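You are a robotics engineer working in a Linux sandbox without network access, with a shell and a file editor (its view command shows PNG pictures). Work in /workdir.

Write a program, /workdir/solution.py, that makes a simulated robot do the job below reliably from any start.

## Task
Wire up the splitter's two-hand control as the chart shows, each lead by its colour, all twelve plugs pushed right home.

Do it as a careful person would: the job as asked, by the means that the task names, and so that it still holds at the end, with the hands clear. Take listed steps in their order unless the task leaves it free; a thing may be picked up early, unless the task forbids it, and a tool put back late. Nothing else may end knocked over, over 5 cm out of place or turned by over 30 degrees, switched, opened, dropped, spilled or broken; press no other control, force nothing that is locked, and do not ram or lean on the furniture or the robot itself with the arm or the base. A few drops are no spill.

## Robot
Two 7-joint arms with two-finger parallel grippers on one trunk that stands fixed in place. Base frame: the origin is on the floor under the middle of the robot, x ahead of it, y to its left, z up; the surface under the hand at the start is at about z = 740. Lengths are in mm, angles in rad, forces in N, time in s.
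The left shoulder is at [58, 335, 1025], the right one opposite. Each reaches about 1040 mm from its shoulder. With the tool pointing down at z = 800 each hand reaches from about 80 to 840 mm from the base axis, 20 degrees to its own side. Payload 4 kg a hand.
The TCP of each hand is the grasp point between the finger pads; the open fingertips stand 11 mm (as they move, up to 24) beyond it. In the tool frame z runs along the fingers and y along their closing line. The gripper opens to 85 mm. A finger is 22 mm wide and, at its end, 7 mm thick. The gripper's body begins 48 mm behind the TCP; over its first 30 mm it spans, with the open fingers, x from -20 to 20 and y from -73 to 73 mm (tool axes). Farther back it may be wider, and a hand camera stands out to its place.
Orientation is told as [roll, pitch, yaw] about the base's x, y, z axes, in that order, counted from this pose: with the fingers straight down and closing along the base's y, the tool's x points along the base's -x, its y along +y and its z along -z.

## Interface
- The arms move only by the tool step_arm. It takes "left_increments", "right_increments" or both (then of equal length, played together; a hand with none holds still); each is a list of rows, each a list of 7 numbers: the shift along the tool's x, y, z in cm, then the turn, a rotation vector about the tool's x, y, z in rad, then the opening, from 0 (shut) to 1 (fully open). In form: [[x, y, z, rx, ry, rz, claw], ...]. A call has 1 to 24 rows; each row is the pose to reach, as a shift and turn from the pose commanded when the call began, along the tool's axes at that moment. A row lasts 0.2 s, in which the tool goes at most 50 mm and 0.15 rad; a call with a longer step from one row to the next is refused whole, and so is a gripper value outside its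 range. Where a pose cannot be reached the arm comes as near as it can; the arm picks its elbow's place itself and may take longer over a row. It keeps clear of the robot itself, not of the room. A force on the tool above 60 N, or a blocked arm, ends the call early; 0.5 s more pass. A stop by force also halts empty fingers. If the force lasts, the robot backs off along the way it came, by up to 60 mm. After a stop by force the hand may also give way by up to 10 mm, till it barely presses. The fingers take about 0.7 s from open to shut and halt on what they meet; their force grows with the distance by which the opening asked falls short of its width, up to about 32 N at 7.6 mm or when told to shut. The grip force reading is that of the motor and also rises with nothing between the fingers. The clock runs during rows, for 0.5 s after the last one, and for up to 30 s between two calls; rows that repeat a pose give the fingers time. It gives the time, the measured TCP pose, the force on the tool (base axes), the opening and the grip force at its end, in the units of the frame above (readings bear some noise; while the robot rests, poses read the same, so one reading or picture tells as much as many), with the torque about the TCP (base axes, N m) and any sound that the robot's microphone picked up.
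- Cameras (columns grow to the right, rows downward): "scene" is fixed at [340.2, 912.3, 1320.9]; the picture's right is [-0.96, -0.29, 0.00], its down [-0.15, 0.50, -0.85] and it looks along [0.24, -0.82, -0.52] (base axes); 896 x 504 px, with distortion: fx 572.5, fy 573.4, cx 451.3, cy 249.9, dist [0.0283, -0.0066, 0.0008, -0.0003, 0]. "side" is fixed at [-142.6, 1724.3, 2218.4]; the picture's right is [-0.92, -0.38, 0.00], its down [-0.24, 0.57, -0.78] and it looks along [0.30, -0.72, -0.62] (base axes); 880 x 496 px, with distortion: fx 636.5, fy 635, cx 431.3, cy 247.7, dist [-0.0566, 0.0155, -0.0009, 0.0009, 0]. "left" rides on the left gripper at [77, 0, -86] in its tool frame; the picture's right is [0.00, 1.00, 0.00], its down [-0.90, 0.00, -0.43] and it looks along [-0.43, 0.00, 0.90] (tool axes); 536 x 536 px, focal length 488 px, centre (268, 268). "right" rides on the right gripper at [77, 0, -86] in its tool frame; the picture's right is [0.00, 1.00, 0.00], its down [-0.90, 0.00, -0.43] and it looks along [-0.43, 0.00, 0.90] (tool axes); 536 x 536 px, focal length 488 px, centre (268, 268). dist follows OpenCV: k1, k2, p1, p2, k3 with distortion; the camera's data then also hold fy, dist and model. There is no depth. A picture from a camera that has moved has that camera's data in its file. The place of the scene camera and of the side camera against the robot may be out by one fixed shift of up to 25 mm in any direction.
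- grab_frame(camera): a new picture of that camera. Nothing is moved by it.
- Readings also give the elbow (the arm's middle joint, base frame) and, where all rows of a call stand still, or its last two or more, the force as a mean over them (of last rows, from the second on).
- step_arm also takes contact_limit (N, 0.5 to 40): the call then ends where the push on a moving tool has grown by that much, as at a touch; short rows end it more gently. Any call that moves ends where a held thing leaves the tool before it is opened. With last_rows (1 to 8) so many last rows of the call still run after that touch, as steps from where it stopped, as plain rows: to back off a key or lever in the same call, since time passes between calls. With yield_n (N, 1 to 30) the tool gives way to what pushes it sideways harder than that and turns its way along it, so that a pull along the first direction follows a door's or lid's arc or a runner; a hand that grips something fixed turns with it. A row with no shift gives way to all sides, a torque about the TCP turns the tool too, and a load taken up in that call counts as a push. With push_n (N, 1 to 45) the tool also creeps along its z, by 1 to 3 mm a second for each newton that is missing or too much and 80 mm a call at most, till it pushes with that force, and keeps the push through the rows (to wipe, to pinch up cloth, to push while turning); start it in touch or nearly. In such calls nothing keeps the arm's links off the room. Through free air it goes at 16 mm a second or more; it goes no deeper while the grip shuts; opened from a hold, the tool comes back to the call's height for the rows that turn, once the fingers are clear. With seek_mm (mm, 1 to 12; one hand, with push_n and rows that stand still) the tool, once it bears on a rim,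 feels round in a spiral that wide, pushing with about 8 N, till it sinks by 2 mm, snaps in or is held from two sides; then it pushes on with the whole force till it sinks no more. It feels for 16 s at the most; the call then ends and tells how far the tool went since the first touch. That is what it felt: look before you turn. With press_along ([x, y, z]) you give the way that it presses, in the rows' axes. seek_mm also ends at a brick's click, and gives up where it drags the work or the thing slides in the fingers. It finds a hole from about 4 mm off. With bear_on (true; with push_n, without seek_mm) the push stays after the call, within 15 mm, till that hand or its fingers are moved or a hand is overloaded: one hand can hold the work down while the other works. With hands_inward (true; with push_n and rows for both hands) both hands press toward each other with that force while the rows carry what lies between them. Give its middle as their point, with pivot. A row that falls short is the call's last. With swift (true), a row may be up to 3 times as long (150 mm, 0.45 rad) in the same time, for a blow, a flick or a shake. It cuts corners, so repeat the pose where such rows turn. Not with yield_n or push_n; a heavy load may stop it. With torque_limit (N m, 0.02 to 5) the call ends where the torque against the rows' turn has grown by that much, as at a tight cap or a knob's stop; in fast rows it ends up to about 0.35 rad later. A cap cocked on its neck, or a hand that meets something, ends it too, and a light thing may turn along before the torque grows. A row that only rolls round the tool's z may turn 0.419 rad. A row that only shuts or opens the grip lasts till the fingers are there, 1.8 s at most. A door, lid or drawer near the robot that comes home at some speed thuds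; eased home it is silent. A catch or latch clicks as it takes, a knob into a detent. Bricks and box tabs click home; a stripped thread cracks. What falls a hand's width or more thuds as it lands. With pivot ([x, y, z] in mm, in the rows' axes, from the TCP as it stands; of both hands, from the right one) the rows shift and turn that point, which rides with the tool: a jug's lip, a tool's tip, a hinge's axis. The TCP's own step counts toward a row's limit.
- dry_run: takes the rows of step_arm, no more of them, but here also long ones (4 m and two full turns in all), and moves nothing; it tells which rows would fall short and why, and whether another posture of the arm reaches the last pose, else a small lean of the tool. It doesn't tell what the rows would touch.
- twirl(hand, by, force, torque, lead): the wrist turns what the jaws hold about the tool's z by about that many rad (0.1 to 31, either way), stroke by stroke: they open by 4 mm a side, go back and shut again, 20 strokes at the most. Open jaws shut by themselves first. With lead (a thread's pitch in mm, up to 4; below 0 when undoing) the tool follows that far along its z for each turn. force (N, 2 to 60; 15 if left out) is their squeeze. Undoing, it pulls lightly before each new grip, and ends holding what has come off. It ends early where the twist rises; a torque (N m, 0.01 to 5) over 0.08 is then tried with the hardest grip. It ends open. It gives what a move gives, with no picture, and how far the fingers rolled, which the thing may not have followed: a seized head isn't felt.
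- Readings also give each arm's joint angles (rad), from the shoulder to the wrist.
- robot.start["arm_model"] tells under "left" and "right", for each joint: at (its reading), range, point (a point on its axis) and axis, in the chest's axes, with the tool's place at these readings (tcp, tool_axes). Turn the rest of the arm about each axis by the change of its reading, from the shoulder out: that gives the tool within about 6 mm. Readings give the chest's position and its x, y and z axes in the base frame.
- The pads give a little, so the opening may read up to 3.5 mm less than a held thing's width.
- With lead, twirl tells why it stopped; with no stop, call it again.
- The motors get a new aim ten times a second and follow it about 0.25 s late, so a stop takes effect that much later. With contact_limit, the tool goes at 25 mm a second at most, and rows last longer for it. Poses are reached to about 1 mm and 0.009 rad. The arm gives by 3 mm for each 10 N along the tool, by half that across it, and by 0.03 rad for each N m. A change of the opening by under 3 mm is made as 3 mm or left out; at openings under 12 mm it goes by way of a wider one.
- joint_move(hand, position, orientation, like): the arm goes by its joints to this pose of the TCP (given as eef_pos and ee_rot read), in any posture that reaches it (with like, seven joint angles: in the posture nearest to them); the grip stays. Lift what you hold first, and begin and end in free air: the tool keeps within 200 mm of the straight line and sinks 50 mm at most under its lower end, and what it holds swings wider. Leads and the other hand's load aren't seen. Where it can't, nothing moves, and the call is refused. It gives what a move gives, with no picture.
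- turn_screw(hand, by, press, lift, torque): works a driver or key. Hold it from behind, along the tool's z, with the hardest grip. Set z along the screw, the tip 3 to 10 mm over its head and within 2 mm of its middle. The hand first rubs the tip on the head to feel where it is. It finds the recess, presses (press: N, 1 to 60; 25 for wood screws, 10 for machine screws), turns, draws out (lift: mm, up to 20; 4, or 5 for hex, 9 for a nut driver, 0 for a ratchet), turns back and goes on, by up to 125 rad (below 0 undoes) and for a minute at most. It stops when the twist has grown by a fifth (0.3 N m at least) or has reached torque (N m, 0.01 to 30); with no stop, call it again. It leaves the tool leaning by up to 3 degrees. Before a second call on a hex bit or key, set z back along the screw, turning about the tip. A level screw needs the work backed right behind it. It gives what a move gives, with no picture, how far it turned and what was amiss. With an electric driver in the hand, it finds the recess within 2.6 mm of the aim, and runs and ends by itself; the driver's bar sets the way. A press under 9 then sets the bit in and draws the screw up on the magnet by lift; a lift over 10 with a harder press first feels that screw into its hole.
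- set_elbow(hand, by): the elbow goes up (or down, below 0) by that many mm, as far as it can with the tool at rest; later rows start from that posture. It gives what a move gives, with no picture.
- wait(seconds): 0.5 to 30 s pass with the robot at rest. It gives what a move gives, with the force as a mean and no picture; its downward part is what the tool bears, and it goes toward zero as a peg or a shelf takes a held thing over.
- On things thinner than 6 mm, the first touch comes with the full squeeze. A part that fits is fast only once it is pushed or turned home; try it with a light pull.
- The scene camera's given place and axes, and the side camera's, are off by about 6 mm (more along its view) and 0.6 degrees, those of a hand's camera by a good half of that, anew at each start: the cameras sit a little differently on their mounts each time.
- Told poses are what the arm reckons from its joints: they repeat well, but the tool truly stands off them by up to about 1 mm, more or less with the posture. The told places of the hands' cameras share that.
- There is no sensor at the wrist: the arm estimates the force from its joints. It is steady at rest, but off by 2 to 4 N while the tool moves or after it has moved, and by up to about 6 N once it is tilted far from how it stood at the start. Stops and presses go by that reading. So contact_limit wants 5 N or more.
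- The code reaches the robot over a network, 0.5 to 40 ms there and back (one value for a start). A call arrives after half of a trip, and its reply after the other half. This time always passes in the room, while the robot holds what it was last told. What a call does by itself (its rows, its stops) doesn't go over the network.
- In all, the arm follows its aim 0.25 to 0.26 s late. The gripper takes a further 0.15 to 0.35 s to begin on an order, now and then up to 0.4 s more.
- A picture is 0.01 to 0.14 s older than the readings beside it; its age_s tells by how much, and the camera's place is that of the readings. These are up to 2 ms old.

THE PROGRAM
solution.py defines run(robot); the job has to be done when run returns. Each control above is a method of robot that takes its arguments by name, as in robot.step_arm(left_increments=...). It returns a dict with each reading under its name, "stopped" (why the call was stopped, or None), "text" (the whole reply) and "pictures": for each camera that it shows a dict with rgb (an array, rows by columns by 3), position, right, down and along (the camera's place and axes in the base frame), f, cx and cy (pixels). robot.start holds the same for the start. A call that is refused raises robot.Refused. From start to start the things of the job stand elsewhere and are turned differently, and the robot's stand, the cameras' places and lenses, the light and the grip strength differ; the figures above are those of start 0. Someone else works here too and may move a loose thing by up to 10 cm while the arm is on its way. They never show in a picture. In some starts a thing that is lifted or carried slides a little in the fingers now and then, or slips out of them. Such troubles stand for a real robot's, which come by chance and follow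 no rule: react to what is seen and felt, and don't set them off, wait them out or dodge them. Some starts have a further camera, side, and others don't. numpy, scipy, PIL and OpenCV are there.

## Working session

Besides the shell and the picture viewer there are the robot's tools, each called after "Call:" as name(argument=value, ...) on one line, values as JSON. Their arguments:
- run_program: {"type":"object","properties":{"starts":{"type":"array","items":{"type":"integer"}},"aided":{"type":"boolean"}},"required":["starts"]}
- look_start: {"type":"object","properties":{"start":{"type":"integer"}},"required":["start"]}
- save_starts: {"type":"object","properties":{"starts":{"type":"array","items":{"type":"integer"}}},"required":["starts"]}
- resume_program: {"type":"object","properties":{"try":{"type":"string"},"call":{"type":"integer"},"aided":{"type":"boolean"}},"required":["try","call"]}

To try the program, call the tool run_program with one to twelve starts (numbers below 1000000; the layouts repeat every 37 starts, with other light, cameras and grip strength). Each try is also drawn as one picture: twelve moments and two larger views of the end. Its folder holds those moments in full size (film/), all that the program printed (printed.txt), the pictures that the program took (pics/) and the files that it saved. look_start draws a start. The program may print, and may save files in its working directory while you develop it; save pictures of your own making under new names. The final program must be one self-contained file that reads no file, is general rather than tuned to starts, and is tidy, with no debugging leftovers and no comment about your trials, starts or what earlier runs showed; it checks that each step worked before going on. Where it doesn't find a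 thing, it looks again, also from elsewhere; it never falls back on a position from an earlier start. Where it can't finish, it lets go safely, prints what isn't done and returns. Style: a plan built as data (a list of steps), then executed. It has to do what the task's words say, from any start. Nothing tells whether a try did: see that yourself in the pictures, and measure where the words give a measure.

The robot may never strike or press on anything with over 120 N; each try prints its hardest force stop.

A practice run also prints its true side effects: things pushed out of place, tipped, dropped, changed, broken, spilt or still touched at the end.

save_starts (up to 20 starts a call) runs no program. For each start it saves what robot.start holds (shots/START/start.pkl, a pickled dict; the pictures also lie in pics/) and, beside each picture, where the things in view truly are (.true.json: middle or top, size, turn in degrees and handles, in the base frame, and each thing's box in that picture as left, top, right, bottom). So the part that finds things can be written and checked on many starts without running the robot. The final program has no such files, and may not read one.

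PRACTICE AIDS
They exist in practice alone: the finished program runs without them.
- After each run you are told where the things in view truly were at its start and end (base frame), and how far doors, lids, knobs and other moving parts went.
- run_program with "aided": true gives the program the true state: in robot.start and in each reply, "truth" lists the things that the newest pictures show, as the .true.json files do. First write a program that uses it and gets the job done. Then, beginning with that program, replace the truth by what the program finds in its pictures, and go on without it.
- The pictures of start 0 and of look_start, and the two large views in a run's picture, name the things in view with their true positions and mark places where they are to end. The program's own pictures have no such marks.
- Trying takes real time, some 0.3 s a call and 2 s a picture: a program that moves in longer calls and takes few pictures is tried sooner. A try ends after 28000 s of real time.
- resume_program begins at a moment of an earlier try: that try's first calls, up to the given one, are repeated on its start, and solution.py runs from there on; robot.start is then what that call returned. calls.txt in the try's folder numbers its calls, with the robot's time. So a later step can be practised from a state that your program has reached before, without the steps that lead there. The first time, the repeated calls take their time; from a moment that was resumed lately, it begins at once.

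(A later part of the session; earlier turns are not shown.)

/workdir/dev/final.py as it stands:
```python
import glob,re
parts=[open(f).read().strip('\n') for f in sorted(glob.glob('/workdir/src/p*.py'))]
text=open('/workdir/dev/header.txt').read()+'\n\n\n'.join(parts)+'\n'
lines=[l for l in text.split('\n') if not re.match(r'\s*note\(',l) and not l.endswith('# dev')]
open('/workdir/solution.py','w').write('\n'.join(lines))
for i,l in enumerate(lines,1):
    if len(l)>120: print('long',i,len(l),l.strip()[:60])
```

View /workdir/view/t.png

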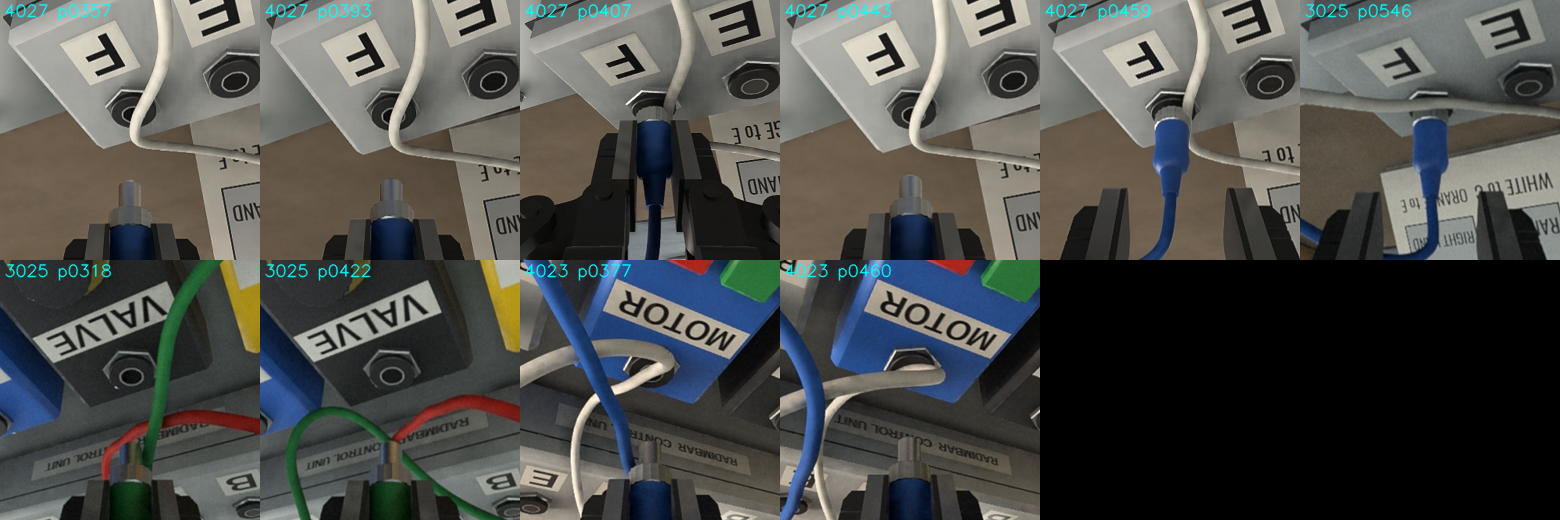

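```bash
cd /workdir; ls; ls dev src runs | head -150; wc -l src/*; cat dev/build.sh
```

```text
__pycache__
dev
pics
runs
shots
solution.py
src
start0
view
dev:
base0.py
base1.py
build.sh
cal.pkl
chk.py
colours.pkl
cp.py
ctx.sh
final.py
final_v1.py
geo.py
hang_whi.pkl
header.txt
hook.py
kin.py
lib.py
m_drop.py
m_one.py
m_park.py
m_survey.py
m_x.py
mkf.py
mkx.py
mont.py
ortho.py
rec.py
sh.sh
sim.py
sum.py
t1.py
t10.py
t11.py
t12.py
t13.py
t14.py
t15.py
t16.py
t17.py
t18.py
t19.py
t2.py
t20.py
t21.py
t22.py
t23.py
t24.py
t25.py
t26.py
t27.py
t28.py
t29.py
t3.py
t30.py
t31.py
t32.py
t33.py
t34.py
t35.py
t36.py
t37.py
t38.py
t39.py
t4.py
t40.py
t41.py
t42.py
t43.py
t44.py
t45.py
t5.py
t6.py
t7.py
t8.py
t9.py
tile.py
tilts.pkl
x1.py

runs:
003_start0
004_start0
005_start0
006_start0
007_start0
008_start0
009_start0
010_start1
010_start11
010_start15
010_start18
010_start2
010_start22
010_start26
010_start3
010_start33
010_start34
010_start5
010_start8
011_start0
012_start0
012_start3
013_start0
013_start3
014_start0
015_start0
016_start0
017_start0
018_start1
018_start2
018_start5
018_start8
019_start15
019_start18
019_start26
019_start34
020_start34
021_start34
022_start10
022_start12
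022_start4
022_start6
022_start7
022_start9
023_start13
023_start14
023_start16
023_start17
024_start19
024_start20
024_start21
024_start23
024_start24
024_start25
024_start27
024_start28
024_start29
024_start30
024_start31
024_start32
029_start20
030_start20
031_start20
032_start13
032_start14
032_start17
032_start31
032_start35
032_start36
033_start25
  179 src/p1_geom.py
  125 src/p2_board.py
   40 src/p3_chart.py
  236 src/p4_plug.py
  147 src/p5_robot.py
  608 src/p6_job.py
 1335 total
#!/bin/bash
# build.sh [main.py]  : dev build;  build.sh final : final
cd /workdir
if [ "$1" = final ]; then python dev/final.py; else cat src/p*.py dev/hook.py $1 > solution.py; fi
python -m py_compile solution.py && wc -l solution.py
```

```bash
cd /workdir; cat src/p6_job.py | head -330
```

```text
# ------------------------------------------------------------------ the job

# Joint angles with the elbows out and the last joint in the middle of its range; alike for both arms.
POSTURE = (-0.8, 0.75, -1.71, 1.39, -2.37, -1.79, -0.75)
WATCHING_POSTURE = (-0.6, 1.2, -2.1, 1.6, -2.2, -1.5, 0.3)
# A lead is held up here while it changes hands, and its free plug then hangs about that far below.
HANGER, DROP = np.array([480.0, 0.0, 1340.0]), 365.0
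# The rows that a hanging lead needs for one swing; a move evened out over as many leaves it still.
SWING = 6
# A plug is held lengthwise with the fingers at a slant to it (degrees), so that its cable passes the wrist.
LEAN, LEAST_SLANT, MOST_SLANT = 36.0, 28.0, 38.0
# Where the pin taps for its hole, forward and aside of the aim.
TAPS = ((0, 0.2), (1.8, 0.2), (-1.8, 0.2), (0.9, 1.7), (0.9, -1.3), (-0.9, 1.7), (-0.9, -1.3), (3.5, 0.2), (-3.5, 0.2),
        (2.7, 1.7), (2.7, -1.3), (-2.7, 1.7), (-2.7, -1.3))
# No cable that is plugged in arches as high as this.
ABOVE_CABLES = 1020.0
# How far the arm gives under each newton of a press, upward and backward.
GIVE = (0.55, 0.07)


def lengthwise(slant, middle=(0, 0, 20.5)):
    """A plug held lengthwise, in the tool's axes."""
    return Plug(middle, [np.sin(np.radians(slant)), 0, np.cos(np.radians(slant))])


BY_BODY, BY_NECK = lengthwise(LEAN), lengthwise(LEAN, (20, 0, 37))
# The tries to press a plug home: a fresh grasp or None, the force and the rocking angle.
PRESSES = ((None, 22, 3), (None, 24, 6), (BY_BODY, 26, 3), (None, 30, 6), (BY_NECK, 36, 3), (None, 44, 4.5))


def pinched(plug, hand_pose):
    """A plug in the tool's axes once the fingers have shut on it."""
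    plug = plug.into(*hand_pose)
    return Plug(plug.middle * [1, 0, 1], plug.axis * [1, 0, 1], plug.score)


def holding_pose(held, target, heading):
    """The pose of a hand that puts the plug which it holds in the target's place."""
    axes = attitude(heading, slant_of(held))
    bend = np.cross(axes @ held.axis, target.axis)
    axes = turn(unit(bend + 1e-12) * np.arctan2(np.linalg.norm(bend), axes @ held.axis @ target.axis)) @ axes
    return target.middle - axes @ held.middle, axes


def ways_in(hand, plug):
    """The headings from which to take a hanging plug, best first; its pin should not point at the hand."""
    def cost(heading):
        away, aside = (np.degrees(plug.axis @ toward(heading + quarter)) for quarter in (0, 90))
        return min(away - 1, 0) ** 2 + (aside / 10) ** 2 + ((heading * SIDE[hand] + 65) / 25) ** 2

    return sorted(SIDE[hand] * np.arange(-110, 11, 10), key=cost)


def on_body(opening):
    return 13 < opening < 15.8


class Wiring:
    """What the robot knows of the bench and of its hands, and the steps that it can take."""

    def __init__(self, robot):
        self.arms = Arms(robot)
        self.board = self.chart = None
        self.held = dict.fromkeys(SIDE)
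        self.ready = set()  # the hands whose plugs are held fit for plugging
        self.seated, self.doubtful, self.pressed_again = set(), set(), set()
        self.missed = []  # where the fingers have shut in vain
        self.laid = []  # where plugs have been put down, so that the other end is taken next
        self.balked = dict.fromkeys(SOCKETS, 0)  # how often a plug has not gone into each socket
        self.inspected = False

    # -------------------------------------------------------------- looking round

    def look_from(self, place, heading=0.0, lean=0.0, centre=0.0):
        """A view from each hand; the right hand's pose mirrors the left one's."""
        self.arms.travel({hand: [(np.multiply(place, [1, side, 1]) + [0.0, centre, 0], attitude(heading * side, lean))]
                          for hand, side in SIDE.items()})
        return [self.arms.look(hand) for hand in SIDE]

    def rise(self, hand):
        """Draw an empty hand up out of the cables, gently, and by another way if one of them holds it."""
        start, axes = self.arms.aim[hand]
        ways = (UP, unit(UP - 3 * axes[:, 2]), UP + 0.5 * axes[:, 1], UP - 0.5 * axes[:, 1])
        for limit, way in product((12, 30), ways):
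            if not self.arms.feel(hand, (start + way * (ABOVE_CABLES - start[2]) / max(way[2], 0.7), axes), limit):
                return
            self.arms.move({hand: [(start, axes)]}, speed=60)
            self.arms.set_opening(hand, min(self.arms.opening(hand), 18))

    def park(self):
        """Bring the empty hands up over their own sides of the bench, open and in the working posture."""
        for hand, side in SIDE.items():
            if self.held[hand] is None:
                if self.arms.aim[hand][0][2] < 900:
                    self.rise(hand)
                if self.arms.opening(hand) < 15:
                    self.arms.grip(hand, 60)
                self.arms.set_opening(hand, 85)
                self.arms.swing_to(hand, [470, 330 * side, 1100], attitude(0), POSTURE)

    def survey_board(self):
        """Find the board, and with it how the two cameras truly sit."""
        for x, y in ((470, 160), (420, 130), (540, 200)):
            views = self.look_from([x, y, 1060])
            rough = find_board(views)
            if rough:
                front, centre = rough.origin[:2]
                views += self.look_from([front - 30, 140, 940], -10, 20, centre)
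                views += self.look_from([front + 10, 130, 905], -55, 20, centre)
                fitted = fit_board(views, rough)
                if fitted:
                    self.board, self.arms.mounts = fitted
                    return
        raise Trouble("the board was not found")

    def read_wiring(self):
        front, centre = self.board.origin[:2]
        for back, y, heading in ((30, 130, -14), (90, 110, -3), (90, 200, -25)):
            views = self.look_from([front - back, y, 1160], heading, 39, centre)
            readings = [reading for reading in map(read_chart, views) if reading]
            if readings and readings[0] == readings[-1]:
                self.chart = readings[0]
                return
        raise Trouble("the chart could not be read")

    # -------------------------------------------------------------- taking a lead from the bench

    def grasp_cost(self, grasp):
        def near(points, reach):
            return sum(np.linalg.norm(grasp.point - point) < reach for point in points)

        return grasp.cost + 0.3 * (near(self.missed, 15) + near(self.laid, 90))

    def best_grasp(self, views, colour):
        grasps = [grasp for view in views for grasp in lying_grasps(view, colour, self.board)]
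        return min(grasps, default=None, key=self.grasp_cost)

    def spot_lead(self, colour):
        """The plug with the best grasp that is seen from high above the bench; a poor one is the last resort."""
        found = []
        for x, y in ((470, 330), (450, 500), (400, 130), (560, 300), (380, 330)):
            grasp = self.best_grasp(self.look_from([x, y, 1100]), colour)
            if grasp and grasp.cost < 0.8:
                return grasp.plug
            found += [grasp] if grasp else []
        if not found:
            raise Trouble("it was not found")
        return min(found, key=self.grasp_cost).plug

    def way_round(self, hand, place, heading, lean=0.0):
        """A path for fingers that point down, which turns the way round that the last joint allows."""
        start, axes = self.arms.aim[hand]
        now, joint = heading_of(-axes[:, 0]), SIDE[hand] * np.degrees(self.arms.joints(hand)[6])
        heading = now + joint - np.clip((joint + now - heading + 180) % 360 - 180, -170, 170)
        return ((start + place) / 2, attitude((now + heading) / 2, lean / 2)), (place, attitude(heading, lean))

    def pick_up(self, colour):
        """Pinch a lying plug from above; if neither is free, pull the lead clear by its cable instead."""
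        self.park()
        plug = self.spot_lead(colour)
        hand = "left" if plug.middle[1] > 0 else "right"
        heading = heading_of(-plug.axis)
        beside = plug.middle + 150 * UP + 55 * toward(heading + 90 * SIDE[hand])
        self.arms.go(hand, *self.way_round(hand, beside, heading))
        first = self.arms.look(hand)
        grasp = self.best_grasp([first], colour)
        if grasp is None:
            self.missed.append(plug.at(29))
            raise Trouble("it is no longer there")
        _, point, plug, opening, by_body = grasp
        self.arms.set_opening(hand, opening)
        self.arms.go(hand, *self.way_round(hand, point + 95 * UP, heading_of(-plug.axis)))
        second, axes = self.arms.look(hand), self.arms.aim[hand][1]
        found, miss = merge_sightings([first, second], [plug, sight_plug([second], colour, plug, shift=1.5, depth=3)])
        note(f"lying {found.middle.round(1)} {found.axis.round(2)} {found.score:.2f} {miss:.1f} {by_body} {opening}")
        if found.score < GOOD_FIT - 0.05 or miss > 2.5:
            self.missed.append(point)
            raise Trouble("its plug has moved")
        place = point + found.middle - plug.middle
        place[2] = 19 + (place[2] if place[2] > TABLE_Z + 11 else TABLE_Z + PLUG_RADIUS - 1.5 * (not by_body))
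        if self.arms.feel(hand, (place, axes), 8) and self.arms.pose(hand)[0][2] > place[2] + 9:
            self.missed.append(point)
            raise Trouble("something is in the way of the fingers")
        if on_body(self.arms.grip(hand, 0)) and by_body:
            self.held[hand] = pinched(found, self.arms.pose(hand))
            return
        self.missed.append(point)
        if not by_body:
            away = np.array([0, 45.0 * SIDE[hand], 0])
            self.arms.go(hand, (place + 90 * UP, axes), (place + away + 15 * UP, axes), speed=120)
        self.arms.grip(hand, opening)

    # -------------------------------------------------------------- changing hands

    def hanger_pose(self, holder):
        heading = -60 * SIDE[holder]
        return HANGER - 30 * toward(heading), attitude(heading, 55)

    def watching_pose(self, hand, heading, height=115, lean=34):
        return HANGER - (DROP - height) * UP - 125 * toward(heading * SIDE[hand]), attitude(heading * SIDE[hand], lean)

    def hold_up(self, holder):
        """Raise a plug till the whole lead hangs free over the place where it was, and carry it to the middle."""
        place, axes = self.arms.aim[holder]
        if place[2] < 1200:
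            top = np.array([np.clip(place[0], 470, 580), place[1], 1290])
            try:
                self.arms.go(holder, (place + 70 * UP, axes), *self.way_round(holder, top, -15 * SIDE[holder], 50),
                             speed=170, ease=SWING)
            except Stopped:
                self.release(holder, 40)
                raise
        self.arms.go(holder, self.hanger_pose(holder), ease=SWING)

    def still_view(self, hand):
        """A view taken once nothing swings in it any more."""
        views = []
        for pause in (5, 2.2, *(3.3, 2.2) * 7):
            self.arms.wait(pause)
            views = [*views[-2:], self.arms.look(hand)]
            if len(views) == 3 and not any(view.differs_from(views[2]) for view in views[:2]):
                break
        return views[-1]

    def watch_hanging(self, hand, colour):
        """Look at the hanging plug from three sides, and from lower down if it is not made out."""
        self.arms.set_opening(hand, 60)
        for height, lean, (first, *others) in ((115, 34, (-105, -75, -45)), (75, 46, (-112, -87, -62))):
            self.arms.swing_to(hand, *self.watching_pose(hand, first, height, lean), WATCHING_POSTURE)
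            views = [self.still_view(hand)]
            for heading in others:
                self.arms.go(hand, self.watching_pose(hand, heading, height, lean))
                views.append(self.arms.look(hand))
            plug = find_hanging(views, colour, HANGER - DROP * UP, 80)
            note(f"hanging {plug.middle.round(1)} {plug.axis.round(2)} {plug.score:.2f}")
            if plug.score > ALOFT_FIT:
                return plug, views
        raise Trouble("no plug is seen hanging from it")

    def take_hanging(self, hand, colour):
        """Take the free plug lengthwise while the other hand holds the lead up."""
        self.hold_up(OTHER[hand])
        plug, views = self.watch_hanging(hand, colour)
        headings = ways_in(hand, plug)
        if headings[0] * SIDE[hand] > -55:
            self.arms.elbow_to(hand, 1240)
        for heading in headings:
            back = -toward(heading)
            grasp = lengthwise(np.clip(LEAN + np.degrees(plug.axis @ back), LEAST_SLANT, MOST_SLANT))
            place, axes = holding_pose(grasp, plug, heading)
            path = (place + 110 * back + 30 * UP, axes), (place + 50 * back, axes)
            if self.arms.reaches(hand, *path, (place, axes)):
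                break
        else:
            raise Trouble("its plug hangs too crooked to be reached")
        self.arms.go(hand, *path)
        views.append(self.arms.look(hand))
        plug = sight_plug(views, colour, plug, shift=1, depth=1.5, tilt=0.05, tint=ALOFT_TINT)
        note(f"hanging {plug.middle.round(1)} {plug.axis.round(2)} {plug.score:.2f} h{heading} s{slant_of(grasp):.0f}")
        if plug.score < ALOFT_FIT - 0.1:
            raise Trouble("its hanging plug is not where it seemed to be")
        self.arms.go(hand, holding_pose(grasp, plug, heading), speed=70)
        if not on_body(self.arms.grip(hand, 0)):
            self.arms.grip(hand, 60)
            self.arms.go(hand, self.arms.shifted(hand, 80 * back))
            raise Trouble("the fingers missed its hanging plug")
        self.held[hand] = pinched(plug, self.arms.pose(hand))
        self.ready.add(hand)
        sideways = SIDE[hand] * min(heading * SIDE[hand], -45)
        self.arms.go(hand, holding_pose(self.held[hand], Plug(plug.middle, -UP), sideways))

    def let_hang(self, hand):
        """Change places, so that the other hand holds the lead up, and let this hand's plug hang from it."""
        holder, side = OTHER[hand], SIDE[hand]
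        level = HANGER - 190 * UP
        self.arms.travel({hand: [(level + [0, 140 * side, 0], attitude(-90 * side, 60))],
                          holder: [(level - [10, 130 * side, 0], attitude(55 * side, 40))]})
        self.arms.elbow_to(hand, 1190)
        axes = attitude(-90 * side, min(slant_of(self.held[hand]), 86))
        self.arms.travel({hand: [(HANGER - (DROP + 5) * UP - axes @ self.held[hand].middle, axes)],
                          holder: [self.hanger_pose(holder)]})
        self.release(hand, 60)
        self.arms.go(hand, self.arms.shifted(hand, [0, 90 * side, 0]), self.watching_pose(hand, -90))

    def release(self, hand, opening):
        self.arms.grip(hand, opening)
        self.held[hand] = None
        self.ready.discard(hand)

    # -------------------------------------------------------------- plugging

    def heading(self, hand):
        """The way that a hand faces at a socket."""
        return self.board.heading - 25 * SIDE[hand]

    def over(self, hand, mouth, height, held=None):
        """The pose that puts the held plug's tip that high over a socket's mouth."""
        return holding_pose(held or self.held[hand], Plug(mouth + (MIDDLE + height) * UP, -UP), self.heading(hand))

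    def depth(self, hand, mouth):
        return (mouth - self.held[hand].out_of(*self.arms.pose(hand)).at(0))[2]

    def stand_by(self, hand, mouth):
        """A path that keeps this hand's plug, if it has one, clear of a socket but within the cable's reach."""
        place = np.array([self.board.origin[0] - 10, mouth[1] + 220 * SIDE[hand], 0])
        path = [(place + z * UP, attitude(-40 * SIDE[hand], LEAN)) for z in (1010, 950)]
        return {hand: path} if self.held[hand] else {}

    def part_hands(self):
        """If one hand is high above the other, bring it down and both toward their own sides."""
        heights = {hand: self.arms.aim[hand][0][2] for hand in SIDE}
        if all(self.held.values()) and max(heights.values()) > 1200:
            self.arms.travel({hand: [self.arms.shifted(hand, [0, 90 * side, min(0, 1180 - heights[hand])])]
                              for hand, side in SIDE.items()})

    def look_at_held(self, hand):
        """Correct the place of the plug in the fingers; returns the view."""
        view = self.arms.look(hand)
        self.held[hand] = sight_held(view, self.held[hand])
        return view

    def tap(self, hand, mouth, forward, aside):
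        """How far below the mouth the pin's tip gets under a light press beside the aim."""
        place, axes = self.over(hand, mouth, 0)
        spot = place + forward * toward(self.heading(hand)) + aside * toward(self.heading(hand) + 90)
        lifted = np.r_[self.arms.aim[hand][0][:2], place[2] + 3.5]
        self.arms.play({hand: [(lifted, axes), *((spot + z * UP, axes) for z in (3.5, 1, -3, -6.5, -9))]})
        note(f"tap {forward} {aside} {self.depth(hand, mouth):.1f}")
        return self.depth(hand, mouth)
```

```bash
cd /workdir; sed -n 330,620p src/p6_job.py
```

```text
        return self.depth(hand, mouth)

    def find_hole(self, hand, mouth):
        """Feel how high the socket's rim is, then tap round the aim till the pin sinks below it."""
        rim, held = self.tap(hand, mouth, 0, 5.5), self.held[hand]
        # The camera misjudges along its slanting line of sight, so a rim that is lower also lies farther ahead.
        ahead = np.clip(rim - 1, -1.5, 3) * np.cross(held.axis, [0, 1, 0])
        self.held[hand] = Plug(held.at(MIDDLE + np.clip(rim, -1, 5)) - ahead, held.axis)
        return rim > -7 and any(self.tap(hand, mouth, *offset) > 2.7 for offset in TAPS)

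    def rock(self, hand, mouth, force, angle):
        """Press the plug down (or pull it) and rock it about its pin, which frees one that is wedged; then ease off."""
        start, axes = self.arms.aim[hand]
        home, pin = np.r_[start[:2], self.over(hand, mouth, -PIN)[0][2]], mouth - 4 * UP
        give = -force * (GIVE[0] * UP + GIVE[1] * toward(self.heading(hand)))
        angles = np.interp(np.arange(0, 4 * angle + 0.1, 1.5), angle * np.array([0, 1, 3, 4]), [0, -angle, angle, 0])
        turns = [turn(np.radians(a) * toward(self.heading(hand) + 90)) for a in angles]
        self.arms.play({hand: [(start + (home + give - start) * k / 3, axes) for k in (1, 2, 3)]
                        + [(pin + by @ (home - pin) + give, by @ axes) for by in turns]})
        note(f"rock {force} {angle} {self.depth(hand, mouth):.1f} {self.arms.state.get('heard')}")
        self.arms.play({hand: [(np.r_[start[:2], self.arms.pose(hand)[0][2] - 1.5], axes)]})

    def press_home(self, hand, mouth, presses):
        """Press harder, and with a fresh grasp, till the plug is heard to snap in."""
        snaps = self.arms.heard("snap")
        for grasp, force, angle in presses:
            if grasp:
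                self.look_at_held(hand)
                depth = self.depth(hand, mouth)
                if self.held[hand].score < HELD_FIT or not 6 < depth < PIN + 1:
                    return False
                self.arms.grip(hand, 22)
                self.held[hand] = grasp
                self.arms.move({hand: [self.over(hand, mouth, -depth)]}, speed=40)
                self.arms.grip(hand, 0)
            if self.arms.opening(hand) < 2:
                return False
            self.rock(hand, mouth, force, angle)
            if self.arms.heard("snap") > snaps:
                self.rock(hand, mouth, 20, 3)
                return True
        return False

    def sweep(self, hand, mouth, reach):
        """Come down before or behind a socket and wipe across it, to push aside a cable that lies in the way."""
        offset = reach * toward(self.board.heading)
        self.arms.go(hand, *(self.over(hand, mouth + side * offset, z) for side, z in ((1, 35), (1, 2.5), (-1, 2.5))),
                     speed=40)

    def plug_in(self, hand, socket, colour):
        """Push this hand's plug home, while the other hand keeps its plug within the cable's reach."""
        mouth, balked = self.board.socket(socket), self.balked[socket]
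        self.part_hands()
        self.arms.travel({hand: [self.over(hand, mouth, z) for z in (160, 35)], **self.stand_by(OTHER[hand], mouth)})
        seen = find_mouth(self.look_at_held(hand), mouth, 3)
        note(f"mouth {socket} {None if seen is None else (seen - mouth).round(1)}")
        mouth = mouth if seen is None else seen
        if balked:
            self.sweep(hand, mouth, 16 * (-1) ** balked)
        self.arms.go(hand, self.over(hand, mouth, 4), speed=60)
        self.ready.discard(hand)
        home = self.find_hole(hand, mouth) and self.press_home(hand, mouth, PRESSES[:2 + 2 * balked])
        if not home:
            self.balked[socket] += 1
            self.arms.move({hand: [self.over(hand, mouth, 45)]}, speed=40)
            if self.arms.opening(hand) > 2 and self.depth(hand, mouth) < 0:
                self.arms.go(hand, self.over(hand, mouth, 160))
                raise Trouble(f"its plug did not go into {socket}")
        # A plug that did not come back with the hand is taken to be stuck in the socket, and is pressed again.
        self.seated.add(socket)
        self.pressed_again.discard(socket)
        self.let_go(hand, socket, colour, mouth)
        if not home:
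            self.doubtful.add(socket)

    def let_go(self, hand, socket, colour, mouth):
        """Leave a plug in its socket and see how it stands."""
        self.release(hand, 28)
        place, axes = self.arms.aim[hand]
        self.arms.go(hand, (place - 60 * axes[:, 2], axes), speed=100)
        self.check(socket, colour, [self.arms.look(hand)], mouth)
        self.rise(hand)
        self.arms.go(hand, (np.array([490, place[1] + 200 * SIDE[hand], ABOVE_CABLES]), attitude(-25 * SIDE[hand], 20)))

    def check(self, socket, colour, views, mouth):
        """Doubt a socket whose plug is seen to stand too high, or whose bare hole is seen; True if the plug is seen."""
        fit, height = max(sight_standing(view, colour, mouth) for view in views)
        note("standing", socket, np.round([fit, height], 2))
        too_high = 2.2 if self.arms.heard("pop") and socket not in self.pressed_again else 3.3
        if height > too_high if fit > GOOD_FIT else any(find_mouth(view, mouth, 2) is not None for view in views):
            self.doubtful.add(socket)
        else:
            self.doubtful.discard(socket)
        return fit > GOOD_FIT

    def take_seated(self, hand, socket):
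        """Take hold of the plug in a socket."""
        self.park()
        mouth = self.board.socket(socket)
        place, axes = self.over(hand, mouth, -PIN, BY_BODY)
        self.arms.set_opening(hand, 28)
        self.arms.travel({hand: [(place - 45 * axes[:, 2] + z * UP, axes) for z in (140, 0)],
                          **self.stand_by(OTHER[hand], mouth)})
        self.arms.feel(hand, (place, axes), 12)
        self.doubtful.discard(socket)
        if self.arms.grip(hand, 0) < 13:
            self.seated.discard(socket)
            self.release(hand, 28)
            raise Trouble(f"its plug is no longer in {socket}")
        self.held[hand] = BY_BODY

    def press_again(self, hand, socket, colour):
        self.pressed_again.add(socket)
        self.take_seated(hand, socket)
        self.rock(hand, self.board.socket(socket), 26, 4.5)
        self.let_go(hand, socket, colour, self.board.socket(socket))

    def unplug(self, hand, socket):
        """Work a plug out of its socket, so that its lead can be held up again."""
        self.take_seated(hand, socket)
        mouth, pops = self.board.socket(socket), self.arms.heard("pop")
        for force in (18, 26, 34, 42):
            self.rock(hand, mouth, -force, 3)
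            loose = self.arms.heard("pop") > pops or self.depth(hand, mouth) < 5
            if loose and not self.arms.feel(hand, self.over(hand, mouth, 45), 20):
                self.seated.discard(socket)
                self.ready.add(hand)
                self.arms.go(hand, self.over(hand, mouth, 120), speed=120)
                return
        self.release(hand, 28)
        self.doubtful.add(socket)
        raise Trouble(f"its plug does not come out of {socket}")

    # -------------------------------------------------------------- one lead after another

    def sockets(self, colour):
        """The socket that each hand sees to; the device's plug comes in from outside, so the slack falls outward."""
        device, port = self.chart[colour]
        hand = "left" if SOCKETS[device][1] > 0 else "right"
        return {hand: device, OTHER[hand]: port}

    def feel_grips(self):
        """Note which hands have lost their plugs, or no longer hold them by the body."""
        for hand in SIDE:
            if not on_body(self.arms.opening(hand)):
                self.ready.discard(hand)
            if self.arms.opening(hand) < 2:
                self.held[hand] = None

    def next_step(self, colour):
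        """What this lead needs now, as a step; None once both of its plugs are home."""
        sockets = self.sockets(colour)
        to_do = sorted((hand for hand in SIDE if sockets[hand] not in self.seated), key=lambda h: sockets[h] in DEVICES)
        holding = [hand for hand in SIDE if self.held[hand]]
        for hand in SIDE:
            if sockets[hand] in self.seated & self.doubtful - self.pressed_again:
                return self.press_again, hand, sockets[hand], colour
        if not to_do:
            return None
        if set(to_do) <= self.ready:
            return self.plug_in, to_do[0], sockets[to_do[0]], colour
        if len(to_do) == 1:
            return self.unplug, OTHER[to_do[0]], sockets[OTHER[to_do[0]]]
        if len(holding) == 2:
            return self.let_hang, next(hand for hand in holding if hand not in self.ready)
        if holding:
            return self.take_hanging, OTHER[holding[0]], colour
        return self.pick_up, colour

    def recover(self):
        """After a trouble, clear the empty hands away and straighten an arm that has wound itself up."""
        self.arms.wait(1.0)
        self.feel_grips()
        self.park()
        for hand, side in SIDE.items():
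            place = self.arms.aim[hand][0]
            if self.held[hand] and place[2] > 900 and self.arms.wound_up(hand):
                self.arms.swing_to(hand, place, attitude(-45 * side, 45), POSTURE)

    def put_down(self, colour):
        """Lay the lead on the bench, beside the board or, if one of its plugs is in, in front of it."""
        if all(self.held.values()):
            lower = min(SIDE, key=lambda hand: self.arms.aim[hand][0][2])
            if not self.attempt(self.let_hang, lower):
                self.release(lower, 40)
            self.park()
        for hand in (hand for hand in SIDE if self.held[hand]):
            side, (front, centre) = SIDE[hand], self.board.origin[:2]
            if self.seated & set(self.chart[colour]):
                y = self.board.socket(self.sockets(colour)[hand])[1]
                path = [(front - 125, y, 950), (front - 125, y, 785)]
            else:
                self.hold_up(hand)
                path = [(x, centre + 350 * side, z) for x, z in ((660, 1250), (660, 1120), (450, 785))]
            self.arms.go(hand, *((np.array(place), attitude(-20 * side, 25)) for place in path), speed=150, ease=SWING)
            self.laid.append(path[-1])
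            self.release(hand, 40)
        self.park()

    def attempt(self, action, *arguments):
        """Take one step; a trouble is told, and False is returned."""
        try:
            action(*arguments)
            return True
        except Trouble as trouble:
            print(f"{action.__name__}: {trouble}.")
            return False

    def insist(self, action, *arguments):
        """Try a step of the plan up to three times; True once it has worked."""
        for _ in range(3):
            if self.attempt(action, self, *arguments):
                return True
            self.attempt(self.recover)
        return False

    def wire(self, colour):
        """Take the next step that this lead needs, again and again, till both of its plugs are home."""
        in_a_row = 0
        for _ in range(16):
            self.feel_grips()
            step = self.next_step(colour)
            if step is None:
                return
            self.inspected = False
            if self.attempt(*((self.put_down, colour) if in_a_row == 3 else step)):
                in_a_row = 0
            else:
                in_a_row = in_a_row % 3 + 1
                self.attempt(self.recover)
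        self.attempt(self.put_down, colour)
        self.clear_hands()

    def inspect(self):
        """Look over all the sockets, for a plug that has been pulled loose or that is in after all."""
        if self.inspected:
            return
        self.park()
        front, centre = self.board.origin[:2]
        views = [view for back, y, heading in ((60, 140, -10), (75, 95, 0), (0, 130, -30))
                 for view in self.look_from([front - back, y, 965], heading, 35, centre)]
        for colour, sockets in self.chart.items():
            for socket in sockets:
                if self.check(socket, colour, views, self.board.socket(socket)) and socket not in self.seated:
                    self.seated.add(socket)
                    self.doubtful.add(socket)
        self.inspected = True
        self.park()

    def clear_hands(self):
        """Let go of whatever is still held and take the hands away."""
        for hand in SIDE:
            if self.held[hand]:
                self.release(hand, 40)
        self.park()

    def undone(self):
        return [socket for socket in SOCKETS if socket not in self.seated - self.doubtful]


# ------------------------------------------------------------------ the plan

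# The middle ports come first, so that the later plugs go in from outside.
ORDER = ("white", "red", "green", "blue", "yellow", "orange")
PREPARE = [(Wiring.park,), (Wiring.survey_board,), (Wiring.read_wiring,)]
ROUND = [*((Wiring.wire, colour) for colour in ORDER), (Wiring.inspect,)]
# The later rounds find work only where the inspection has found a fault.
PLAN = [*PREPARE, *ROUND * 3, (Wiring.clear_hands,)]


def run(robot):
    job = Wiring(robot)
    robot.job = job  # dev
    for action, *arguments in PLAN:
        robot.colour = "".join(arguments)  # dev
        if not job.insist(action, *arguments) and job.chart is None:
            break
    if job.undone():
        print("Not done: no plug is known to be home in", ", ".join(job.undone()))
```

```bash
cd /workdir; cat src/p1_geom.py src/p2_board.py src/p3_chart.py
```

```text
from collections import namedtuple
from itertools import combinations, permutations, product

import cv2
import numpy as np
from scipy.interpolate import make_interp_spline
from scipy.optimize import least_squares, linear_sum_assignment
from scipy.spatial.transform import Rotation, Slerp

# ------------------------------------------------------------------ the parts (mm)

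TABLE_Z = 740.0
DEVICES = ("LEFT HAND", "STOP", "VALVE", "MOTOR", "RAM LIMIT", "RIGHT HAND")
PORTS = tuple("ABCDEF")
# The mouths of the sockets in the board's frame: backward, to the left, above the bench.
SOCKETS = {name: np.array([0.0, 195.0 - 78 * i, 44.0]) for i, name in enumerate(DEVICES)}
SOCKETS.update({name: np.array([116.0, 105.0 - 42 * i, 61.0]) for i, name in enumerate(PORTS)})
# The housings on the board: from and to backward, half width, height of the top.
HOUSINGS = ((-80, 16, 228, 40), (-76, -36, 220, 66), (66, 134, 131, 56))

# A plug by the distance from its tip: the pin's and the collar's ends, the middle, the radii.
PIN, COLLAR, MIDDLE, PLUG_RADIUS = 13.3, 20.2, 25.0, 7.45
# How far the middle of a plug that is home stands above the socket's mouth.
SEATED = MIDDLE - PIN
PROFILE = np.array([(0, 3.2), (1, 4), (13.2, 4), (13.3, 7.45), (20.2, 7.45), (20.3, 7.15), (28, 6.7), (35.5, 7.1),
                    (38.8, 6.2), (41, 4.15), (50.5, 2.9), (50.6, 2.15), (99, 2.15)])

# The edges of the open fingers that their camera sees, in the tool's axes, each with the finger on its right.
FINGER_EDGES = np.array([[(8.8, -48.5, 9.9), (8.8, -43.5, 9.9)], [(6, -42.8, 11), (-6, -42.8, 11)],
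                         [(-11, -42.6, 5), (-11, -42.6, -8)]])
FINGER_EDGES = np.vstack([FINGER_EDGES, FINGER_EDGES[:, ::-1] * [1, -1, 1]])

# Hue and its tolerance (degrees) and the least saturation of each coloured lead.
HUES = {"red": (3, 9, 0.5), "orange": (22, 8, 0.6), "yellow": (51, 14, 0.5),
        "green": (128, 32, 0.36), "blue": (218, 20, 0.45)}
COLOURS = (*HUES, "white")

# ------------------------------------------------------------------ geometry

UP = np.array([0.0, 0.0, 1.0])
SIDE = {"left": 1, "right": -1}
OTHER = {"left": "right", "right": "left"}


def unit(v):
    v = np.asarray(v, float)
    return v / np.linalg.norm(v, axis=-1, keepdims=True)


def turn(vector):
    return Rotation.from_rotvec(vector).as_matrix()


def turn_between(a, b):
    """The rotation vector, in the axes of a, that takes orientation a to b."""
    return Rotation.from_matrix(a.T @ b).as_rotvec()


def from_angles(angles):
    return Rotation.from_euler("xyz", angles).as_matrix() @ np.diag([-1.0, 1.0, -1.0])


def attitude(heading, lean=0.0, roll=0.0):
    """Tool axes with the fingers swung from straight down toward a heading (degrees)."""
    return from_angles(np.radians([0, -lean, heading])) @ turn([0, 0, np.radians(roll)])


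def toward(heading):
    return np.array([np.cos(np.radians(heading)), np.sin(np.radians(heading)), 0.0])


def heading_of(vector):
    return np.degrees(np.arctan2(vector[1], vector[0]))


def ramp(value, low, high):
    return np.clip((value - low) / (high - low), 0, 1)


def sample(image, pixels):
    """An image's values at any array of (column, row); zero outside of it."""
    flat = np.nan_to_num(pixels, nan=-9).clip(-9, 9999).astype(np.float32).reshape(-1, 2)
    count = len(flat)
    grid = np.resize(flat, (count // 1024 + 1, 1024, 2))
    values = cv2.remap(image, grid, None, cv2.INTER_LINEAR)
    return values.reshape(-1, *image.shape[2:])[:count].reshape(pixels.shape[:-1] + image.shape[2:])


class View:
    """One picture of a hand camera; mount is the camera's shift and turn on its bracket."""

    def __init__(self, hand, hand_pose, picture, mount):
        self.hand, self.hand_pose = hand, hand_pose
        self.rgb = np.asarray(picture["rgb"], np.float32) / 255
        self.f = float(picture["f"])
        self.centre = np.array([picture["cx"], picture["cy"]], float) - 0.5
        told = np.column_stack([picture[k] for k in ("right", "down", "along")])
        self.told = np.array(picture["position"], float), Rotation.from_matrix(told).as_matrix()
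        self.place(mount)
        self.masks, self.slopes = {}, None

    def place(self, mount):
        position, axes = self.told
        self.position, self.axes = position + axes @ mount[:3], axes @ turn(mount[3:])

    def project(self, points):
        local = (points - self.position) @ self.axes
        return self.centre + self.f * local[..., :2] / np.maximum(local[..., 2:], 1e-3)

    def on_level(self, pixels, z):
        """Where the rays of these pixels meet a level plane."""
        rays = np.concatenate([(pixels - self.centre) / self.f, np.ones_like(pixels[..., :1])], -1) @ self.axes.T
        return self.position + rays * (z - self.position[2]) / np.minimum(rays[..., 2:], -1e-3)

    def sees(self, points, margin=0):
        pixels = self.project(points)
        return ((pixels >= margin) & (pixels < np.array(self.rgb.shape[1::-1]) - 1 - margin)).all(-1)

    def gray(self):
        return cv2.cvtColor(self.rgb, cv2.COLOR_RGB2GRAY)

    def differs_from(self, other):
        return (np.abs(cv2.GaussianBlur(self.rgb - other.rgb, (0, 0), 2.5)).max(-1) > 0.08).sum() >= 80

    def edges(self):
        """The products xx, xy and yy of the picture's slopes, scaled by the steepest slope close by."""
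        if self.slopes is None:
            soft = cv2.GaussianBlur(np.sqrt(self.rgb + 0.01), (0, 0), 0.9)
            dx, dy = (cv2.Sobel(soft, -1, *order, scale=1 / 8) for order in ((1, 0), (0, 1)))
            slopes = np.dstack([(a * b).sum(-1) for a, b in ((dx, dx), (dx, dy), (dy, dy))])
            steepest = cv2.blur(cv2.dilate(np.sqrt(slopes[..., 0] + slopes[..., 2]), np.ones((3, 3))), (3, 3))
            self.slopes = slopes / (steepest[..., None] + 0.012) ** 2
        return self.slopes

    def burnt_orange(self, soft):
        """Where overexposure makes orange look yellow: its red is cut off, its green is as bright as the bench."""
        bright = self.rgb.max(-1)
        nearby = cv2.medianBlur((255 * bright[::8, ::8]).astype(np.uint8), 21) / 255
        bench = np.minimum(cv2.resize(nearby, bright.shape[::-1]), np.median(bright))
        return (soft[..., 0] > 0.95) & (soft[..., 1] < np.clip(1.18 * bench, 0.68, 0.95))

    def mask(self, colour):
        """How much each pixel looks like a lead of that colour, from 0 to 1."""
        if colour not in self.masks:
            soft = cv2.GaussianBlur(self.rgb, (0, 0), 0.7)
            hue, sat, val = cv2.split(cv2.cvtColor(soft, cv2.COLOR_RGB2HSV))
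            if colour == "white":
                usual, pale = np.median(val), np.clip(np.percentile(sat, 60) - 0.08, 0.23, 0.36)
                found = ramp(sat, pale + 0.04, pale - 0.04) * ramp(val, min(1.1 * usual, 0.9), min(1.45 * usual, 0.98))
            else:
                middle, width, least = HUES[colour]
                if colour == "orange":
                    burnt = self.burnt_orange(soft) & (hue > middle) & (hue < 60)
                    hue, sat = np.where(burnt, middle, hue), sat + 0.1 * burnt
                off = np.abs((hue - middle + 180) % 360 - 180)
                found = ramp(off, width + 3, width - 3) * ramp(sat, least - 0.08, least + 0.05) * ramp(val, 0.06, 0.13)
            self.masks[colour] = found.astype(np.float32)
        return self.masks[colour]


def plane_grid(low, high, z, step):
    """Points of a level plane; the first index runs along x and the second along y."""
    x, y = np.meshgrid(np.arange(low[0], high[0], step), np.arange(low[1], high[1], step), indexing="ij")
    return np.stack([x, y, np.full_like(x, z, float)], -1)


def radii(half, step):
    span = np.arange(-half, half + 1) * step
    return np.hypot(*np.meshgrid(span, span))


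def peaks(scores, count, apart):
    """The (row, column) of an image's highest places that lie apart from each other."""
    scores, found = scores.copy(), []
    for _ in range(count):
        row, column = np.unravel_index(scores.argmax(), scores.shape)
        found.append((row, column))
        cv2.circle(scores, (int(column), int(row)), int(apart), -9, -1)
    return found

# ------------------------------------------------------------------ seeing the board


class Board:
    """The mounting plate, with its origin on the bench under the middle of the devices' sockets."""

    def __init__(self, pose):
        self.pose = np.array(pose, float)
        self.origin, self.axes = self.pose[:3], turn([0, 0, self.pose[3]])
        self.heading = np.degrees(self.pose[3])

    def to_base(self, local):
        return self.origin + np.asarray(local, float) @ self.axes.T

    def to_local(self, points):
        return (points - self.origin) @ self.axes

    def socket(self, name):
        return self.to_base(SOCKETS[name])

    def height(self, points, margin=0.0):
        """The z of the bench or of the housing at these places."""
        local = self.to_local(points)
        top = np.zeros(local.shape[:-1])
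        for front, back, half, height in HOUSINGS:
            over = ((local[..., 0] > front - margin) & (local[..., 0] < back + margin)
                    & (np.abs(local[..., 1]) < half + margin))
            top = np.maximum(top, over * height)
        return top + self.origin[2]


def find_board(views):
    """The board's rough pose from the pattern of its dark sockets and two coloured boxes, or None."""
    low, high, step = (300, -500), (950, 500), 2.0
    r = radii(8, step)
    inner, outer = r <= 8.5, (r > 12) & (r <= 16)
    spot = (outer / outer.sum() - inner / inner.sum()).astype(np.float32)

    def merged(z, feature):
        grid = plane_grid(low, high, TABLE_Z + z, step)
        return np.max([feature(v, v.project(grid)) * v.sees(grid, 15) for v in views], 0).astype(np.float32)

    def dark_spots(view, pixels):
        flat = np.log(sample(cv2.GaussianBlur(view.gray(), (0, 0), 1), pixels) + 0.03)
        return np.clip(cv2.filter2D(flat, -1, spot), 0, 1)

    rows = {z: merged(z, dark_spots) for z in {s[2] for s in SOCKETS.values()}}
    cues = [(rows[s[2]], s) for s in SOCKETS.values()]
    for name, colour in (("STOP", "yellow"), ("MOTOR", "blue")):
        box = merged(40, lambda view, pixels: cv2.blur(sample(view.mask(colour), pixels), (31, 31)))
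        cues.append((3 * box, SOCKETS[name] - [30, 0, 0]))
    best = (0, None)
    for yaw in np.radians(np.arange(-30, 30.1, 1)):
        total = 0
        for image, offset in cues:
            dx, dy = (turn([0, 0, yaw]) @ offset)[:2] / step
            total = total + cv2.warpAffine(image, np.float32([[1, 0, -dy], [0, 1, -dx]]), image.shape[::-1])
        i, j = np.unravel_index(total.argmax(), total.shape)
        if total[i, j] > best[0]:
            best = (total[i, j], [low[0] + i * step, low[1] + j * step, TABLE_Z, yaw])
    return Board(best[1]) if best[0] > 7 else None


def find_mouth(view, guess, reach):
    """The middle of the bright ring round a socket's hole near a guess, in its plane, or None."""
    step, half = 0.25, 34
    if not view.sees(guess, 25):
        return None
    span = reach + half * step
    grid = plane_grid(guess - span, guess + span, guess[2], step)
    flat = np.sqrt(sample(view.gray(), view.project(grid)))
    r = radii(half, step)
    blur = max(0.45, 0.9 * np.linalg.norm(guess - view.position) / view.f)
    ring = np.exp(-0.5 * ((r - 4.9) / blur) ** 2) + 0.25 * ramp(r, 4.4, 5.4)
    match = cv2.matchTemplate(flat, ring.astype(np.float32), cv2.TM_CCOEFF_NORMED, mask=(r < 8).astype(np.float32))
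    match = np.nan_to_num(match, posinf=0)
    i, j = np.unravel_index(match.argmax(), match.shape)
    return grid[i + half, j + half] if match[i, j] > 0.55 else None


def find_fingers(views):
    """Points of a hand's open fingers, and their pixels in the first of its views."""
    place, axes = views[0].hand_pose
    edges = place + np.linspace(FINGER_EDGES[:, 0], FINGER_EDGES[:, 1], 6) @ axes.T
    brightest = cv2.GaussianBlur(np.sqrt(np.max([view.gray() for view in views], 0)), (0, 0), 1.2)
    slopes = np.dstack([cv2.Sobel(brightest, -1, *order) for order in ((1, 0), (0, 1))])
    outward = unit(views[0].project(edges[-1]) - views[0].project(edges[0]))[:, ::-1] * [1, -1]
    best = np.zeros(3)
    for step, half in ((0.6, (16, 16, 15)), (0.12, (6, 6, 8))):
        grid = np.array(list(product(*(range(-n, n + 1) for n in half)))) * step * [1, 1, 2]
        shifts = best + grid @ views[0].axes.T
        contrast = (sample(slopes, views[0].project(edges + shifts[:, None, None])) * outward).sum(-1)
        best = shifts[np.sqrt(contrast.clip(0)).mean((1, 2)).argmax()]
    return edges[0], views[0].project(edges[0] + best)


def fit_board(views, board):
    """Fit the board's pose and both cameras' mounts to the sockets and the fingers; None if too few sockets show."""
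    by_hand = [[view for view in views if view.hand == hand] for hand in SIDE]
    fingers = [(own[0], *find_fingers(own)) for own in by_hand]
    spread = np.tile([2.5, 2.5, 6, 0.005, 0.005, 0.005], 2)
    state = np.r_[board.pose, np.zeros(12)]

    def apply(state):
        mounts = {"left": state[4:10], "right": state[10:16]}
        for view in views:
            view.place(mounts[view.hand])
        return Board(state[:4]), mounts

    def misses(state):
        board, _ = apply(state)
        sockets = [(view, board.socket(name), pixel) for view, name, pixel in seen]
        return np.vstack([view.project(points) - pixels for view, points, pixels in sockets + fingers]).ravel()

    for reach in (16, 6, 3):
        board, _ = apply(state)
        found = [(view, name, find_mouth(view, board.socket(name), reach)) for view in views for name in SOCKETS]
        seen = [(view, name, view.project(mouth)) for view, name, mouth in found if mouth is not None]
        if min(sum(view.hand == hand for view, _, _ in seen) for hand in SIDE) < 10:
            return None
        state = least_squares(lambda s: np.r_[misses(s) / 1.5, s[4:] / spread, (s[2] - TABLE_Z) / 0.1], state,
                              loss="soft_l1", x_scale=np.r_[1, 1, 1, 0.003, spread]).x
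    return apply(state) if np.median(np.abs(misses(state))) < 2 else None



# ------------------------------------------------------------------ reading the chart


def dot_maps(view):
    """For each colour, how much each pixel looks like the middle of a dot on the chart."""
    r = radii(12, 1.0)
    inner, rim, outer = ((part / part.sum()).astype(np.float32) for part in (r <= 4, (r > 4.5) & (r < 7), r > 8.5))
    gray = np.log(view.gray() + 0.05)
    maps = {colour: cv2.filter2D(view.mask(colour), -1, inner - outer) for colour in HUES}
    maps["white"] = np.clip(2 * cv2.filter2D(gray, -1, inner - rim), 0, 0.5)
    return maps


def dot_rows(view):
    """Rows of six evenly spaced dots, best first, as (score, distance, colours from left to right)."""
    maps, level = dot_maps(view), TABLE_Z + 130
    dots = [view.on_level(np.array(peak[::-1], float), level) for colour in HUES for peak in peaks(maps[colour], 6, 14)]
    rows = np.array([a + np.outer(np.arange(6) - i, b - a) / (j - i) for a, b in permutations(dots, 2)
                     if 40 < a[1] - b[1] < 600 and abs(a[0] - b[0]) < 0.6 * (a[1] - b[1])
                     for i, j in combinations(range(6), 2) if j - i > 1]).reshape(-1, 6, 3)
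    matches = np.stack([sample(maps[colour], view.project(rows)) for colour in COLOURS], -1)
    found = []
    for row, match in zip(rows, matches):
        slots, colours = linear_sum_assignment(match, maximize=True)
        picked = match[slots, colours]
        if picked[colours != COLOURS.index("white")].min() > 0.3:
            found.append((picked.sum(), row[:, 0].mean(), [COLOURS[k] for k in colours]))
    return sorted(found, reverse=True)


def read_chart(view):
    """The device and the port of each colour, or None; the chart's lower row of dots are the devices."""
    rows = dot_rows(view)
    others = [row for row in rows if abs(row[1] - rows[0][1]) > 90]
    if not others:
        return None
    (_, _, devices), (_, _, ports) = sorted([rows[0], others[0]], key=lambda row: row[1])
    return {colour: (DEVICES[devices.index(colour)], PORTS[ports.index(colour)]) for colour in COLOURS}
```

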